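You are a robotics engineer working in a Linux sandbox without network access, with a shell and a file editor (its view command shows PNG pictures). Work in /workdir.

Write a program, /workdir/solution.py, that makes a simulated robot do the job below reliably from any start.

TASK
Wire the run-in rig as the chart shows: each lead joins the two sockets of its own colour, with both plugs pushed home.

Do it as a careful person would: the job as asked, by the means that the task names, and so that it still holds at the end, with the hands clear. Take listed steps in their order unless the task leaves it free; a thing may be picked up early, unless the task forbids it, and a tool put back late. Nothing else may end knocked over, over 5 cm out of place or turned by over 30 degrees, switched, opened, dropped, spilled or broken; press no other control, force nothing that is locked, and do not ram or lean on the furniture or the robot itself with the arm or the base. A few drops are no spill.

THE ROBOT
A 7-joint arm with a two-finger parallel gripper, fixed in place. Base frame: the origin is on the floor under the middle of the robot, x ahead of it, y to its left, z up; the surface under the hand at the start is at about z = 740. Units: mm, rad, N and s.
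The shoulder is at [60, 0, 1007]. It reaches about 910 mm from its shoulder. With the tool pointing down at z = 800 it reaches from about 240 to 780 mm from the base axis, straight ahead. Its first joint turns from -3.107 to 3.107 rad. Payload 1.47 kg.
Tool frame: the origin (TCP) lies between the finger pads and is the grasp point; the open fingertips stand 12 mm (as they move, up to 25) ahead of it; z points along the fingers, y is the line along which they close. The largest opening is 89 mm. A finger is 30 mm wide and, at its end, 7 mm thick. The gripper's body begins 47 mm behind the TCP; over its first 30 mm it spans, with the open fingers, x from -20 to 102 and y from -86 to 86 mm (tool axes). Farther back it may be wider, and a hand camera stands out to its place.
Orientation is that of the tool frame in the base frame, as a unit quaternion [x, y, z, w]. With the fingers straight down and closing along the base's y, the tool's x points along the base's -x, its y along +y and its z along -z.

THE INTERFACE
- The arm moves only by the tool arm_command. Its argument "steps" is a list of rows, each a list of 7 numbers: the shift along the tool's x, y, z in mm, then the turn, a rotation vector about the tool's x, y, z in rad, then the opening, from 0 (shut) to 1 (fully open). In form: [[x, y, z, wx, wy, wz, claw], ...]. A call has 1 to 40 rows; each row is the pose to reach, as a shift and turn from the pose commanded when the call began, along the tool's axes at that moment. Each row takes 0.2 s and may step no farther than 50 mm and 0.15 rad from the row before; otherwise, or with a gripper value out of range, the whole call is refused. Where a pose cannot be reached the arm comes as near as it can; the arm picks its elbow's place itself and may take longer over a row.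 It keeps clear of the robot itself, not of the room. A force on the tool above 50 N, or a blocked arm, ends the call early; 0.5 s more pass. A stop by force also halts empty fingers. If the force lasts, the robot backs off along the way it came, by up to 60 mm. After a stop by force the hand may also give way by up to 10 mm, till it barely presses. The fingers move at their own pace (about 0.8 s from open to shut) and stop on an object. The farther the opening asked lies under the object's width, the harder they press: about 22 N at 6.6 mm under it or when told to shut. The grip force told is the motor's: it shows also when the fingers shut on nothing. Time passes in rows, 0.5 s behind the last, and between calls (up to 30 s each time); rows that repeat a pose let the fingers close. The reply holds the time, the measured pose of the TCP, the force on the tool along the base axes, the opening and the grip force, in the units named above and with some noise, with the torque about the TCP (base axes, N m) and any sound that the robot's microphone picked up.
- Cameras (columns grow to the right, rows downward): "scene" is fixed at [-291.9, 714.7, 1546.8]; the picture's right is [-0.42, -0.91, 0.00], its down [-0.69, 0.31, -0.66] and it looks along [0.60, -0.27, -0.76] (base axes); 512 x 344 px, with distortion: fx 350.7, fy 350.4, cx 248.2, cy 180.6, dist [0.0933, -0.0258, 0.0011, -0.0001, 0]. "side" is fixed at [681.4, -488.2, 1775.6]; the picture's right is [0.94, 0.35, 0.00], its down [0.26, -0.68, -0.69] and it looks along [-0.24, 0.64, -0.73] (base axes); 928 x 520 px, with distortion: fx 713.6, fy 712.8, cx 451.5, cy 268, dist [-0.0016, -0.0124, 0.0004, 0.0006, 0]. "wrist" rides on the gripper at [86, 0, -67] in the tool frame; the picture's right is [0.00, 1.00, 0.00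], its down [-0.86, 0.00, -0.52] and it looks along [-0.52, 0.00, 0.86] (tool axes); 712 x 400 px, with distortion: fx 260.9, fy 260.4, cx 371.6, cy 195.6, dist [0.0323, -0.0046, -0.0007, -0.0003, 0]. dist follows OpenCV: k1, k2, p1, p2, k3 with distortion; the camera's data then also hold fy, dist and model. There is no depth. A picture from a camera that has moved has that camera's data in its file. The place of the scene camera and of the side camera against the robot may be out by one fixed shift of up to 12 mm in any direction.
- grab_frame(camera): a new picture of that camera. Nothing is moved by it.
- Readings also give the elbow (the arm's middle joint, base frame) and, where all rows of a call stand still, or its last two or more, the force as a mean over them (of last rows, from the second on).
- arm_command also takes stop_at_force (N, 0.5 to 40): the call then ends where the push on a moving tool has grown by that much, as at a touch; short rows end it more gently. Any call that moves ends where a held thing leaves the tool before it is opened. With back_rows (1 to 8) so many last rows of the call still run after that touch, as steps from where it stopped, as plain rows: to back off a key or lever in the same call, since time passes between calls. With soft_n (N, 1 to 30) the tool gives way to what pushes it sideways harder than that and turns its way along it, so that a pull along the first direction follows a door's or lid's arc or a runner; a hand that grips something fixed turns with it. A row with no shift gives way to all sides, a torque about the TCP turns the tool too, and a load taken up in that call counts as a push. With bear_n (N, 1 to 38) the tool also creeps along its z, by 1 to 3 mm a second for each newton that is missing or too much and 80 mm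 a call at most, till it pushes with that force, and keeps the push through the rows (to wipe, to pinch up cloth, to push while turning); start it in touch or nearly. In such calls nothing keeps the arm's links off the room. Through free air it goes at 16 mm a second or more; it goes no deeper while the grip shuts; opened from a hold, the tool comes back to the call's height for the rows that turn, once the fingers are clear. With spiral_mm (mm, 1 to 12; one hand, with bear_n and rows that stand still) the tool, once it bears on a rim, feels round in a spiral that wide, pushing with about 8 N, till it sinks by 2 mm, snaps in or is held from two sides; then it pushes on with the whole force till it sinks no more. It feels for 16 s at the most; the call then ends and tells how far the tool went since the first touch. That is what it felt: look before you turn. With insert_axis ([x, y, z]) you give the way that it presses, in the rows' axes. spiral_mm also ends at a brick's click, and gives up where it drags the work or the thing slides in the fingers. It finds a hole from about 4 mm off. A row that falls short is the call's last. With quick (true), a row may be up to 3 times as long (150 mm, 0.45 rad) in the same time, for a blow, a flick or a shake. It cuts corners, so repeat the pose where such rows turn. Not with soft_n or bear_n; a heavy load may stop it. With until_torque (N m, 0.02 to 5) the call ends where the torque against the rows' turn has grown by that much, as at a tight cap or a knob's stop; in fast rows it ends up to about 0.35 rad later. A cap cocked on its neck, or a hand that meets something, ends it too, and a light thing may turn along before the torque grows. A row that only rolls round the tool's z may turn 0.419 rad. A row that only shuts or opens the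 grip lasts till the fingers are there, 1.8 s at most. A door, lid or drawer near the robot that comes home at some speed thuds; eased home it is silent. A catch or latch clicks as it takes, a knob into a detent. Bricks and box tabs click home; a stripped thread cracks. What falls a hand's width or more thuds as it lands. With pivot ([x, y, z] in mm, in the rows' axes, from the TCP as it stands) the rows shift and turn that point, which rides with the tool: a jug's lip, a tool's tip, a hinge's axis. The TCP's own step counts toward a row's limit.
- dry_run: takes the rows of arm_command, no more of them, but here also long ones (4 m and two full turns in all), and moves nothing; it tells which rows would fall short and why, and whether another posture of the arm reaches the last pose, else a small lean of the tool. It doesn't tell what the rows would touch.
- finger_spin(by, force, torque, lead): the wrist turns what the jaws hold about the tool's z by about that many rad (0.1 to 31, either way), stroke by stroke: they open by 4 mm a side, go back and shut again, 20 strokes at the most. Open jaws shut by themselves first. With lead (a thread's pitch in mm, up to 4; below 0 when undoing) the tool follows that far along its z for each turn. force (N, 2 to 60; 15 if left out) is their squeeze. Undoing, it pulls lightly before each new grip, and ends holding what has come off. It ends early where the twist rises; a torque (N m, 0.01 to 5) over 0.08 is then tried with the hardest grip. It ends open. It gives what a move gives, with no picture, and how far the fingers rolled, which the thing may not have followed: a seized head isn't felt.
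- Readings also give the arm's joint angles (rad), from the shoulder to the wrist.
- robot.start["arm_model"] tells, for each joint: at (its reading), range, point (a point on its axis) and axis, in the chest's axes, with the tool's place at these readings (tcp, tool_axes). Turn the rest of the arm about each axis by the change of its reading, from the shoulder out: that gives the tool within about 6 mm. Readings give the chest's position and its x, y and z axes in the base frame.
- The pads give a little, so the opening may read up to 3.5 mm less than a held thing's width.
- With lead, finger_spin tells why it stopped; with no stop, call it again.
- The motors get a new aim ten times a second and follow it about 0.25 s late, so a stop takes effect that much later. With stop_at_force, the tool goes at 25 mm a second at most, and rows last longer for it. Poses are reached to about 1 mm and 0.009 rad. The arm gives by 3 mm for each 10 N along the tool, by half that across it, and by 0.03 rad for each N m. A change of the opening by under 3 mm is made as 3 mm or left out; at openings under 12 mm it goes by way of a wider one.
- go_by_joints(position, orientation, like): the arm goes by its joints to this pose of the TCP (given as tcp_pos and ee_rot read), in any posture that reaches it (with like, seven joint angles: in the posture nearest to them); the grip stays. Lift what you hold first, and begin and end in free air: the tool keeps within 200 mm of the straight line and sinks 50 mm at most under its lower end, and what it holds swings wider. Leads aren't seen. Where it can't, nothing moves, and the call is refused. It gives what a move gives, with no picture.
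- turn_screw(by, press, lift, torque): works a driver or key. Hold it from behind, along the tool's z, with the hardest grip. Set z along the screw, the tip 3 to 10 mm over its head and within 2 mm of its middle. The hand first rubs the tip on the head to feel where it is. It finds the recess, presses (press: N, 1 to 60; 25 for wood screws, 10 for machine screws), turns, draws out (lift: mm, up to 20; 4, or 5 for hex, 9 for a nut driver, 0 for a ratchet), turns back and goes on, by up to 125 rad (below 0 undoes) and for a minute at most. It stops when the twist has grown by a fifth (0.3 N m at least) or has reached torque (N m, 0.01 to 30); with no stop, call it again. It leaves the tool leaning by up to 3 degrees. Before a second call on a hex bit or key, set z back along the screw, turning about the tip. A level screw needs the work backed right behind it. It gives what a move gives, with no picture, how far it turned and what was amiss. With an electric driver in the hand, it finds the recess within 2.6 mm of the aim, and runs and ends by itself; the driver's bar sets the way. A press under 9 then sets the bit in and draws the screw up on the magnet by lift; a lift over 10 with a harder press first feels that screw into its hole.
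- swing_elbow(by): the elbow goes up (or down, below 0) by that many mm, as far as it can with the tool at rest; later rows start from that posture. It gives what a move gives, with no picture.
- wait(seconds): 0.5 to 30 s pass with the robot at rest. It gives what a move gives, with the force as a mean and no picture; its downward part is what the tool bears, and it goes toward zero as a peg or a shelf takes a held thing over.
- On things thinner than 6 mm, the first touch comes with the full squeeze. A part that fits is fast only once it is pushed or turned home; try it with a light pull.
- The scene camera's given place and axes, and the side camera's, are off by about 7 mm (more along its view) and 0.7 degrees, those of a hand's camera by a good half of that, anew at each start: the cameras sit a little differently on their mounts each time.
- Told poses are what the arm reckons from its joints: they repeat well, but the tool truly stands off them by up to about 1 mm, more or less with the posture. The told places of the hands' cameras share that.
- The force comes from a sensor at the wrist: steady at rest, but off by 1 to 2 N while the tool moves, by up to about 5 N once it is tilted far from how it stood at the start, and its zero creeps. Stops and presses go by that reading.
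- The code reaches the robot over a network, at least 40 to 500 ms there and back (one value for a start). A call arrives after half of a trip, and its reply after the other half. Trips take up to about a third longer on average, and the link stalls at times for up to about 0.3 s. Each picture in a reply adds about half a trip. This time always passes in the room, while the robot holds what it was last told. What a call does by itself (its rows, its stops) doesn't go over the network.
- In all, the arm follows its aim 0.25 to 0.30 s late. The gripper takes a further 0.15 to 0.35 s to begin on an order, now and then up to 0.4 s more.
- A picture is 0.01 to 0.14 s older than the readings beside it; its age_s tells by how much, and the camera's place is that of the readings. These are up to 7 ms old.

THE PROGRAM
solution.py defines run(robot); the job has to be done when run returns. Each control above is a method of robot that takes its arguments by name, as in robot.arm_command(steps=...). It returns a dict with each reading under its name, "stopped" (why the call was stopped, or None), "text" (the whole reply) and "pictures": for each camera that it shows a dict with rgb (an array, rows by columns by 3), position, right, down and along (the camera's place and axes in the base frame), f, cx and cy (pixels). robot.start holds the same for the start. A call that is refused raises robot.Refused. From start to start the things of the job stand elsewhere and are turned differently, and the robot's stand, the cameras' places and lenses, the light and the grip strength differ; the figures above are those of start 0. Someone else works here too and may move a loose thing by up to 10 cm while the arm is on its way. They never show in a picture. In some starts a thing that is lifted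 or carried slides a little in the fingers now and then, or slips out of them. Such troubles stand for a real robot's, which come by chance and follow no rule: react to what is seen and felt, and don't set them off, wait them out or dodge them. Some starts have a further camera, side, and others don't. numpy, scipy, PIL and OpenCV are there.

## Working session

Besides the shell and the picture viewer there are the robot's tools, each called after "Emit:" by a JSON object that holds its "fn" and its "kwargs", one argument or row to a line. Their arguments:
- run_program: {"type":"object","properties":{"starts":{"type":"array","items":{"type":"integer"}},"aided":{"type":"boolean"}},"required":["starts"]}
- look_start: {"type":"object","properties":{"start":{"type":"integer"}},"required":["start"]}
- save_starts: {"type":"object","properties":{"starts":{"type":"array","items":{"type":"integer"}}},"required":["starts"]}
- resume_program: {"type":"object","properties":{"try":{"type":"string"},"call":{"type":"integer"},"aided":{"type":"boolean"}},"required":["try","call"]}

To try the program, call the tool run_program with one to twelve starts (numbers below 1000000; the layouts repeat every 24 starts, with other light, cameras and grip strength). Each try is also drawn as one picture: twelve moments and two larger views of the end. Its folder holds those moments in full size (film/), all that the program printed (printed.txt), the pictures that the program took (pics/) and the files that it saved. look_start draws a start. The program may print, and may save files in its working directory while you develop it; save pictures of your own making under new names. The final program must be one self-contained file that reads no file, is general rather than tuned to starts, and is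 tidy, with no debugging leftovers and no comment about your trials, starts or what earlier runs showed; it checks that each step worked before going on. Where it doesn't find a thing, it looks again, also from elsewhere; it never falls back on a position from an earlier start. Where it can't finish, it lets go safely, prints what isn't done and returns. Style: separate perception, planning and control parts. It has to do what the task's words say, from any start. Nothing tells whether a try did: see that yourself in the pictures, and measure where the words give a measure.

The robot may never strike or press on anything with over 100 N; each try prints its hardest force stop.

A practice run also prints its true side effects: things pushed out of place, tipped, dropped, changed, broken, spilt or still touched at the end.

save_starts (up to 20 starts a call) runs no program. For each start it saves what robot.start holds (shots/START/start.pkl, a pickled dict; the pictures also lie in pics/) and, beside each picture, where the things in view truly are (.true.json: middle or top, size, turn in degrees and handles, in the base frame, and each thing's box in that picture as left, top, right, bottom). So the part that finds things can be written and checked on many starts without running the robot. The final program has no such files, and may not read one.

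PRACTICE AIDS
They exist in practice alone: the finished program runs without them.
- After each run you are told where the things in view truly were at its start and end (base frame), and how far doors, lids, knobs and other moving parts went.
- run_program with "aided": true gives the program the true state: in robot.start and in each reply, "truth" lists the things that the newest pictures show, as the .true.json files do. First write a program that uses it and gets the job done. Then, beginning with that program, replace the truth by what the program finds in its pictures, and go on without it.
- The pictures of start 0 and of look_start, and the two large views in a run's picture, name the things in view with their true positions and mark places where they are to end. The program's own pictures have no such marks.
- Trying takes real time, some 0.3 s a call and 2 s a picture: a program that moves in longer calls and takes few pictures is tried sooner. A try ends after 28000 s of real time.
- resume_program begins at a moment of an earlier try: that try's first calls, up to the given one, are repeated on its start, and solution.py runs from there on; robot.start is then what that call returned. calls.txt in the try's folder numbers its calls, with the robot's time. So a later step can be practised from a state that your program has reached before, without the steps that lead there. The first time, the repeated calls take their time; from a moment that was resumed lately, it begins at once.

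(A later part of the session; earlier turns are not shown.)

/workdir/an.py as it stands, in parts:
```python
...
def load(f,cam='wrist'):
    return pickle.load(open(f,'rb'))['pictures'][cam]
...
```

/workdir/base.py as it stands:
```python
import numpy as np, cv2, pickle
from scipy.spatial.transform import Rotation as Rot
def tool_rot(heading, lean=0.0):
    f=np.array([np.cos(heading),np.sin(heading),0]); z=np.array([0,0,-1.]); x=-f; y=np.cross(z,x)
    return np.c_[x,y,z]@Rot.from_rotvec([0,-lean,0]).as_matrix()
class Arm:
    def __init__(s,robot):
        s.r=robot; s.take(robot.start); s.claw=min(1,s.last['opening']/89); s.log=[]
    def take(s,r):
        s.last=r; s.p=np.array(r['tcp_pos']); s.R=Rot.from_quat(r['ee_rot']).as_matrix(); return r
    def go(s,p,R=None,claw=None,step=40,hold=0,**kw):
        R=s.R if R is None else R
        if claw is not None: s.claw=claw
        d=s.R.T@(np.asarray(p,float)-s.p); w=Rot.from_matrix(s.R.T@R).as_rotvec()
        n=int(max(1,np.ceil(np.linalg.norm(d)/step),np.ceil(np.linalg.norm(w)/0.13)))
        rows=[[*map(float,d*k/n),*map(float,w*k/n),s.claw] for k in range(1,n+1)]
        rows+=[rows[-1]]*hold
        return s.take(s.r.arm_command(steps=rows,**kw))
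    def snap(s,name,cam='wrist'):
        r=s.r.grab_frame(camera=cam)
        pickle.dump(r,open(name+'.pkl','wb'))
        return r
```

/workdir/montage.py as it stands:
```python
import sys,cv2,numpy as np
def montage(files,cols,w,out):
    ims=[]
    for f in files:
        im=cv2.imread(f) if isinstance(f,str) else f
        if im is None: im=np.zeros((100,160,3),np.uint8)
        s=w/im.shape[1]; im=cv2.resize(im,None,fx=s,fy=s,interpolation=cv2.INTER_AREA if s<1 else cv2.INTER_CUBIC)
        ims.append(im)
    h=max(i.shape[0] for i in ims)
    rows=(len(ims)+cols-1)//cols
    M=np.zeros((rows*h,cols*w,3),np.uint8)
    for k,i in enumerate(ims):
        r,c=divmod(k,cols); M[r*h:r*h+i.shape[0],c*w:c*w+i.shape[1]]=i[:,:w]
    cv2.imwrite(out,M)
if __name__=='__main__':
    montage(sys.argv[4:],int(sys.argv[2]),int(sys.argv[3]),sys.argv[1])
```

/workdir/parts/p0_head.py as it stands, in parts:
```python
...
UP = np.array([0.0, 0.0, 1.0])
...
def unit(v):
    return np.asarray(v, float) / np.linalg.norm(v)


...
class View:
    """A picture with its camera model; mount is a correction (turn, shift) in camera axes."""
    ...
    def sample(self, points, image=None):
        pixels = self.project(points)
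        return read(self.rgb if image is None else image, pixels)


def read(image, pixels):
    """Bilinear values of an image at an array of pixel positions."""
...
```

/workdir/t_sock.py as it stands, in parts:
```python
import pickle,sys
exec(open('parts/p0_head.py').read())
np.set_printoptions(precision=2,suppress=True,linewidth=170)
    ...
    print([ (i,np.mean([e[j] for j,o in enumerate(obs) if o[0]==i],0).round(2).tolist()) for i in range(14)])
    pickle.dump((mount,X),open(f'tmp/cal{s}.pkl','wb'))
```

View /workdir/tmp/m.png

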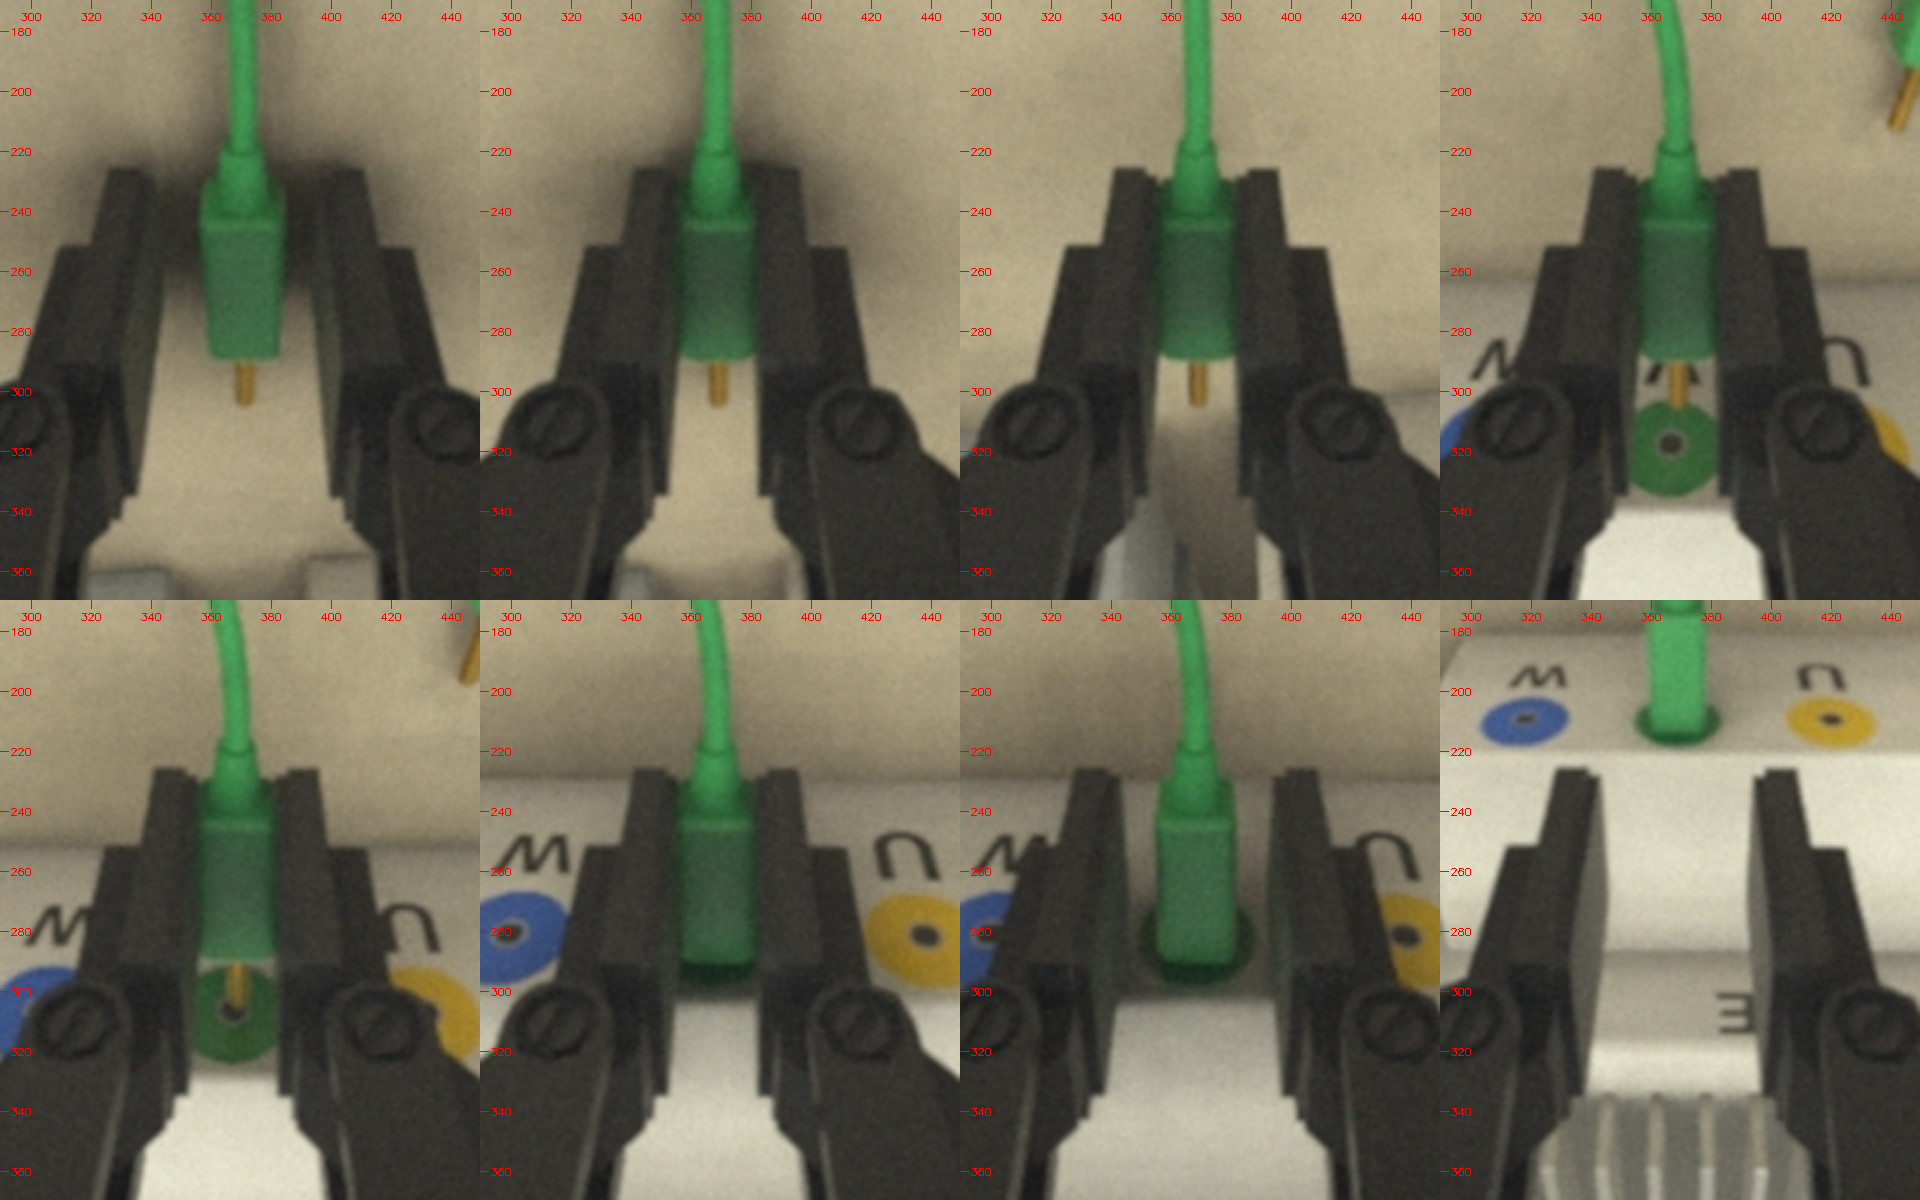

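```bash
cd /workdir; cat base.py > solution.py; cat >> solution.py <<'E'
import time
def run(robot):
    t0=time.time()
    a=Arm(robot); up=np.array([0,0,1.])
    h=np.radians(37); R=tool_rot(h); f=-R[:,0]
    c=np.array([435,307,0.])-8*f
    cp,cR=a.p.copy(),a.R.copy()
    def go(p,R,claw,step=40,hold=0,**kw):
        nonlocal cp,cR
        d=cR.T@(p-cp); w=Rot.from_matrix(cR.T@R).as_rotvec()
        n=int(max(1,np.ceil(np.linalg.norm(d)/step),np.ceil(np.linalg.norm(w)/0.13)))
        rows=[[*map(float,d*k/n),*map(float,w*k/n),claw] for k in range(1,n+1)]
        r=a.take(robot.arm_command(steps=rows+[rows[-1]]*hold,**kw))
        e=R.T@(a.p-p); er=np.degrees(Rot.from_matrix(R.T@a.R).as_rotvec())
        print('  t',r['t'],'err',e.round(1),er.round(2),'F',(R.T@r['contact_force']).round(1),r['stopped'])
        cp,cR=(a.p.copy(),R) if r['stopped'] else (p.copy(),R)
        return r
    go(c+800*up,R,.3); go(c+775*up,R,.3); go(c+767*up,R,.3,hold=1); go(c+767*up,R,0,hold=4); z0=a.p[2]
    go(c+810*up,R,0)
    h=np.radians(45.05); R=tool_rot(h); f=-R[:,0]; l=np.cross(up,f)
    S=np.array([482.82,393.67,786.6])+37*l
    P=S+up*(z0-746.8)-f*38-l*.7
    go(P-f*15,R,0); go(P-f*15,R,0); go(P-f*15,R,0,hold=3)
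    for dl,dz in [(1.2,0),(-2,0),(0,2),(0,-2),(3,0),(0,3),(-4,0)]:
        print('offset',dl,dz)
        Q=P+l*dl+up*dz
        go(Q-f*5,R,0); 
        go(Q+f*7,R,0,step=1,stop_at_force=5)
        print('   ->',((a.p-P)@f).round(1),((a.p-P)@l).round(1),(a.p-P)[2].round(1))
        go(Q-f*8,R,0)
    Q=P+l*3+up*1.5
    go(Q-f*2,R,0)
    r=a.take(robot.arm_command(steps=[[0,0,0,0,0,0,0]]*10,bear_n=20,spiral_mm=5,insert_axis=[-1,0,0])); print(r['text'])
    print('   ->',((a.p-P)@f).round(1),((a.p-P)@l).round(1),(a.p-P)[2].round(1))
    print(a.snap('s0')['truth'])
    for k in range(7):
        r=a.take(robot.arm_command(steps=[[-1.5,0,0,0,0,0,0]]*2)); print('push',((a.p-P)@f).round(1),(R.T@r['contact_force']).round(1))
        if np.linalg.norm(r['contact_force'])>36: break
    print([t for t in a.snap('s1')['truth'] if t['name']=='green plug'])
    for k in range(20):
        r=a.take(robot.arm_command(steps=[[1.5,0,0,0,0,0,0]]*2)); print('pull',((a.p-P)@f).round(1),(R.T@r['contact_force']).round(1))
    print([t for t in a.snap('s2')['truth'] if t['name']=='green plug'])
    print(time.time()-t0)
E
```

```text
(no output)
```

Emit:
{"fn": "run_program", "kwargs": {
  "starts": [0],
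  "aided": true
}}

```text
start 0: the program ran to its end; ended at 72 s after 61 calls; force stops 0; side effects: ri green lead b is still touched; picture: runs/006_start0/film.png
truly, at the start (base frame, mm): red lead middle [74.0, 641.0, 743.0]; red plug middle [58.0, 751.0, 746.0], turned -23.0 degrees; red plug middle [165.0, 706.0, 746.0], turned -23.0 degrees; black lead middle [121.0, 495.0, 743.0]; black plug middle [211.0, 562.0, 746.0], turned -84.0 degrees; black plug middle [223.0, 447.0, 747.0], turned -85.0 degrees; yellow lead middle [212.0, 413.0, 743.0]; yellow plug middle [262.0, 513.0, 746.0], turned -58.0 degrees; yellow plug middle [324.0, 415.0, 746.0], turned -58.0 degrees; green lead middle [324.0, 295.0, 743.0]; green plug middle [365.0, 400.0, 746.0], turned -53.0 degrees; green plug middle [435.0, 307.0, 746.0], turned -53.0 degrees; blue lead middle [553.0, 83.0, 743.0]; blue plug middle [585.0, 190.0, 746.0], turned -48.0 degrees; blue plug middle [663.0, 104.0, 746.0], turned -48.0 degrees
truly, at the end (base frame, mm): red lead middle [74.0, 641.0, 743.0]; red plug middle [58.0, 751.0, 746.0], turned -23.0 degrees; red plug middle [165.0, 706.0, 746.0], turned -23.0 degrees; black lead middle [121.0, 495.0, 743.0]; black plug middle [211.0, 562.0, 746.0], turned -84.0 degrees; black plug middle [223.0, 447.0, 747.0], turned -85.0 degrees; yellow lead middle [212.0, 413.0, 743.0]; yellow plug middle [262.0, 513.0, 746.0], turned -58.0 degrees; yellow plug middle [324.0, 415.0, 746.0], turned -58.0 degrees; green lead middle [337.0, 326.0, 759.0]; green plug middle [364.0, 401.0, 746.0], turned -57.0 degrees; green plug middle [432.0, 393.0, 788.0], turned -44.0 degrees; blue lead middle [553.0, 83.0, 743.0]; blue plug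 middle [585.0, 190.0, 746.0], turned -48.0 degrees; blue plug middle [663.0, 104.0, 746.0], turned -48.0 degrees; wiring chart middle [656.0, 742.0, 873.0], turned -45.0 degrees
e': 'yellow plug', 'centre': [324.0, 415.0, 746.0], 'size': [13.0, 13.0, 60.0], 'yaw': -58.0, 'tilt': 90, 'foot_top_z': [740.0, 753.0]}, {'name': 'green lead', 'centre': [346.0, 333.0, 760.0], 'corners': [[426.0, 387.0, 788.0], [340.0, 386.0, 747.0], [291.0, 319.0, 744.0], [346.0, 287.0, 759.0]], 'top_z': 788.0}, {'name': 'green plug', 'centre': [363.0, 401.0, 746.0], 'size': [13.0, 13.0, 60.0], 'yaw': -58.0, 'tilt': 90, 'foot_top_z': [740.0, 753.0]}, {'name': 'green plug', 'centre': [445.0, 407.0, 787.0], 'size': [13.0, 13.0, 60.0], 'yaw': -44.0, 'tilt': 88, 'foot_top_z': [779.0, 795.0]}, {'name': 'blue lead', 'centre': [553.0, 83.0, 743.0], 'corners': [[564.0, 171.0, 746.0], [501.0, 90.0, 742.0], [551.0, 33.0, 742.0], [642.0, 85.0, 746.0]], 'top_z': 746.0}, {'name': 'blue plug', 'centre': [585.0, 190.0, 746.0], 'size': [13.0, 13.0, 60.0], 'yaw': -48.0, 'tilt': 90, 'foot_top_z': [740.0, 753.0]}, {'name': 'blue plug', 'centre': [663.0, 104.0, 746.0], 'size': [13.0, 13.0, 60.0], 'yaw': -48.0, 'tilt': 90, 'foot_top_z': [740.0, 753.0]}, {'name': 'wiring chart', 'centre': [656.0, 742.0, 873.0], 'size': [420.0, 193.0, 265.0], 'yaw': -45.0, 'tilt': 0, 'foot_top_z': [740.0, 1005.0]}]
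push 14.0 [ 7.3  0.4 -1.8]
push 14.0 [ 9.6  0.  -2.9]
push 14.1 [12.1 -0.5 -4.2]
push 14.2 [16.4 -0.4 -6.4]
push 14.8 [18.   0.1 -7.1]
push 19.4 [ 9.8  0.1 -2.6]
push 19.5 [13.9 -0.1 -5.2]
[{'name': 'green plug', 'centre': [363.0, 401.0, 746.0], 'size': [13.0, 13.0, 60.0], 'yaw': -59.0, 'tilt': 90, 'foot_top_z': [740.0, 753.0]}, {'name': 'green plug', 'centre': [449.0, 411.0, 787.0], 'size': [13.0, 13.0, 60.0], 'yaw': -45.0, 'tilt': 89, 'foot_top_z': [779.0, 794.0]}]
pull 19.4 [11.  -0.6 -3.8]
pull 19.4 [ 6.8  0.3 -1.8]
pull 19.3 [ 2.9 -0.2  1.3]
pull 19.3 [-2.3  0.6  3.9]
pull 19.2 [-5.5  0.1  5.2]
pull 18.1 [-6.8  0.6  5.3]
pull 16.8 [-6.7  0.6  5.6]
pull 13.0 [-1.1  0.5  2.9]
pull 11.6 [-2.   0.4  3.4]
pull 9.3 [-0.9  0.1  2.5]
pull 8.7 [-2.   0.6  3.2]
pull 5.9 [2.4 0.1 1.9]
pull 5.4 [ 0.9 -0.1  3.1]
pull 4.6 [-1.4  0.4  3.6]
pull 2.0 [ 0.2 -0.2  0.3]
pull 1.1 [ 0.4 -0.4  0.2]
pull -0.6 [ 0.2 -0.2  0.3]
pull -2.3 [ 0.1 -0.4  0.1]
pull -3.8 [ 0.4 -0.1  0.4]
pull -5.4 [ 0.1 -0.1  0.4]
[{'name': 'green plug', 'centre': [364.0, 401.0, 746.0], 'size': [13.0, 13.0, 60.0], 'yaw': -57.0, 'tilt': 90, 'foot_top_z': [740.0, 753.0]}, {'name': 'green plug', 'centre': [432.0, 393.0, 788.0], 'size': [13.0, 13.0, 60.0], 'yaw': -44.0, 'tilt': 89, 'foot_top_z': [781.0, 795.0]}]
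134.53436827659607
```

```bash
cd /workdir; grep -v "'name'" runs/006_start0/printed.txt | head -66 | cut -c1-330
```

```text
  t 2.2 err [-0.4  0.1 -0.1] [-0.14  0.07  0.17] F [ 0.1 -0.1 -0.2] None
  t 3.0 err [-0.9 -0.5 -0.4] [-0.25  0.04  0.17] F [ 0.2 -0.2  0.1] None
  t 4.0 err [-0.2 -0.2 -0.4] [-0.25  0.04  0.17] F [0.2 0.1 0.2] None
  t 6.0 err [-0.2 -0.2 -0.3] [-0.25  0.04  0.17] F [0.2 0.1 0.1] None
  t 6.9 err [ 0.4 -0.4 -0.2] [-0.25  0.04  0.17] F [0.4 0.1 0.6] None
  t 8.1 err [-0.2 -0.2  0. ] [ 0.06  0.15 -0.13] F [ 0.2 -0.4  0.3] None
  t 8.9 err [-0.1 -0.2 -0.4] [ 0.    0.   -0.13] F [0.3 0.  0.4] None
  t 10.3 err [-0.1 -0.2 -0.4] [ 0.    0.   -0.13] F [ 0.2 -0.1  0.3] None
offset 1.2 0
  t 11.1 err [ 0.2 -0.7  0.3] [ 0.    0.   -0.13] F [0.4 0.1 0.2] None
  t 14.2 err [ 1.5 -1.1  0.4] [0.11 0.04 0.02] F [ 4.  -1.4 -1.3] None
   -> 5.5 0.1 -0.4
  t 15.2 err [ 0.1 -0.1 -0.2] [ 0.04 -0.11 -0.13] F [ 0.2 -0.1  0.2] None
offset -2 0
  t 15.9 err [-0.2 -0.3  0.2] [ 0.    0.   -0.13] F [ 0.1 -0.1  0. ] None
  t 18.4 err [5.7 1.1 0.6] [-0.09  0.21 -0.49] F [ 1.8  1.5 -0.1] stopped in row 9: the force on the tool changed by as much as was asked; the commanded pose now lies on the row's line, as far along as the tool got
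   -> 1.3 -0.9 -0.6
  t 19.2 err [-0.6 -1.3 -1. ] [ 0.    0.   -0.13] F [ 0.3 -0.1  0.3] None
offset 0 2
  t 20.0 err [ 0.4 -1.1 -0.5] [-0.04  0.11 -0.13] F [ 0.2 -0.2  0.2] None
  t 22.2 err [ 6.8 -1.5  0.1] [-0.04  0.11 -0.13] F [ 0.8 -0.1  0. ] stopped in row 9: the force on the tool changed by as much as was asked; the commanded pose now lies on the row's line, as far along as the tool got
   -> 0.2 -1.5 1.9
  t 23.0 err [-0.1 -0.2 -0.3] [ 0.    0.   -0.13] F [ 0.1 -0.1  0.1] None
offset 0 -2
  t 23.8 err [-0.  -0.3 -0.5] [-0.04  0.11 -0.13] F [0.4 0.1 0.4] None
  t 26.3 err [ 5.9 -0.  -1. ] [-0.04  0.11 -0.13] F [0.1 0.  0.3] stopped in row 10: the force on the tool changed by as much as was asked; the commanded pose now lies on the row's line, as far along as the tool got
   -> 1.1 -0.0 -1.0
  t 27.1 err [-0.8  0.5  0.3] [-0.04  0.11 -0.13] F [ 0.2 -0.2  0.2] None
offset 3 0
  t 27.8 err [-0.3  0.7  0.3] [-0.04  0.11 -0.13] F [0.4 0.1 0.3] None
  t 30.2 err [7.1 0.6 0.8] [-0.04  0.11 -0.13] F [ 0.8 -0.1  0. ] stopped in row 8: the force on the tool changed by as much as was asked; the commanded pose now lies on the row's line, as far along as the tool got
   -> -0.1 3.6 -0.8
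  t 31.0 err [-0.8 -0.2 -0.9] [-0.04  0.11 -0.13] F [0.2 0.1 0.5] None
offset 0 3
  t 31.8 err [ 0.2 -0.4 -0.8] [-0.04  0.11 -0.13] F [0.1 0.1 0.3] None
  t 34.0 err [ 6.9 -0.5  0. ] [-0.04  0.11 -0.13] F [1.1 0.1 0.3] stopped in row 8: the force on the tool changed by as much as was asked; the commanded pose now lies on the row's line, as far along as the tool got
   -> 0.1 -0.5 3.0
  t 34.8 err [-0.4 -0.6 -0.4] [-0.04  0.11 -0.13] F [ 0.4 -0.1  0.4] None
offset -4 0
  t 35.5 err [ 0.1 -0.7 -0.5] [-0.04  0.11 -0.13] F [0.1 0.1 0.4] None
  t 37.7 err [ 6.9  0.4 -0.5] [ 0.02  0.26 -0.13] F [0.8 0.  0.5] stopped in row 8: the force on the tool changed by as much as was asked; the commanded pose now lies on the row's line, as far along as the tool got
   -> 0.1 -3.6 0.5
  t 38.5 err [-0.2 -0.5 -1. ] [-0.06 -0.15 -0.13] F [ 0.1 -0.1  0.4] None
  t 39.3 err [-0.4 -0.4  0.2] [-0.11 -0.04 -0.13] F [-0.   0.1  0.2] None
t: 45.4
tcp_pos: [440.5, 401.8, 807.9]
ee_rot: [-0.387, 0.922, -0.004, -0.024]
contact_force: [-1.6, -0.7, -1.4]
mean force: [-6.07, -5.4, 0.58]
moment: [0.11, -0.09, 0.02]
opening: 12.8
grasp_force: 22.4
joint angles: [0.59, 0.518, 0.246, 1.826, -0.143, 0.864, -3.033]
elbow: [210.0, 116.0, 1236.0]
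joints allow a turn about the tool's z of: [6.283, -0.524]
the tool went since the first touch: [12.0, 7.4, 0.0]
chest position: [-0.0, -0.1, 1007.0]
chest axes: [[1.0, 0.0, 0.0], [0.0, 1.0, 0.0], [0.0, 0.0, 1.0]]
stopped in row 10: it sank and bears again, or is held from two sides; the commanded pose is now the measured one
   -> 13.9 -0.6 0.8
push 14.0 [ 7.3  0.4 -1.8]
push 14.0 [ 9.6  0.  -2.9]
push 14.1 [12.1 -0.5 -4.2]
push 14.2 [16.4 -0.4 -6.4]
push 14.8 [18.   0.1 -7.1]
push 19.4 [ 9.8  0.1 -2.6]
```

```bash
cd /workdir; python3 - <<'E'
import pickle
exec(open('parts/p0_head.py').read())
np.set_printoptions(precision=1,suppress=True,linewidth=170)
from montage import montage
# rig dimensions: rectify on the face plane and on a plane through the step
ims=[]
for s,i in ((7,6),(7,0)):
    mount,X=pickle.load(open(f'tmp/cal{s}.pkl','rb'))
    v=View(pickle.load(open(f'runs/004_start{s}/v{i:02d}.pkl','rb'))['pic'],mount)
    c=(X[0]+X[-1])/2; c[2]=740; l=unit((X[0]-X[-1])*[1,1,0]); f=np.cross(l,UP)
    def sheet(o,e1,r1,e2,r2,sc=2.8):
        a,b=np.meshgrid(np.arange(r1[0],r1[1],np.sign(r1[1]-r1[0])/sc),np.arange(r2[0],r2[1],np.sign(r2[1]-r2[0])/sc))
        im=v.sample(o+a[...,None]*e1+b[...,None]*e2)[...,::-1].astype(np.uint8).copy()
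        for x in range(-320,321,20):
            px=int(abs(x-r1[0])*sc); cv2.line(im,(px,0),(px,12),(0,0,255)); cv2.putText(im,str(x),(px-12,24),0,.35,(0,0,255))
        for y in range(-100,300,20):
            if min(r2)<y<max(r2): py=int(abs(y-r2[0])*sc); cv2.line(im,(0,py),(1900,py),(0,0,255)) if y%20==0 else 0; cv2.putText(im,str(y),(2,py-2),0,.35,(0,0,255))
        return im
    if i==6:
        ims.append(sheet(c,l,(335,-335),UP,(80,-10)))
        ims.append(sheet(c+60*UP,l,(335,-335),f,(90,-10)))
        ims.append(sheet(c+55*f,l,(335,-335),UP,(190,40)))
    else: ims.append(sheet(c+60*UP,l,(335,-335),f,(130,-10)))
cv2.imwrite('tmp/m.png',np.vstack(ims))
E
```

```text
(no output)
```

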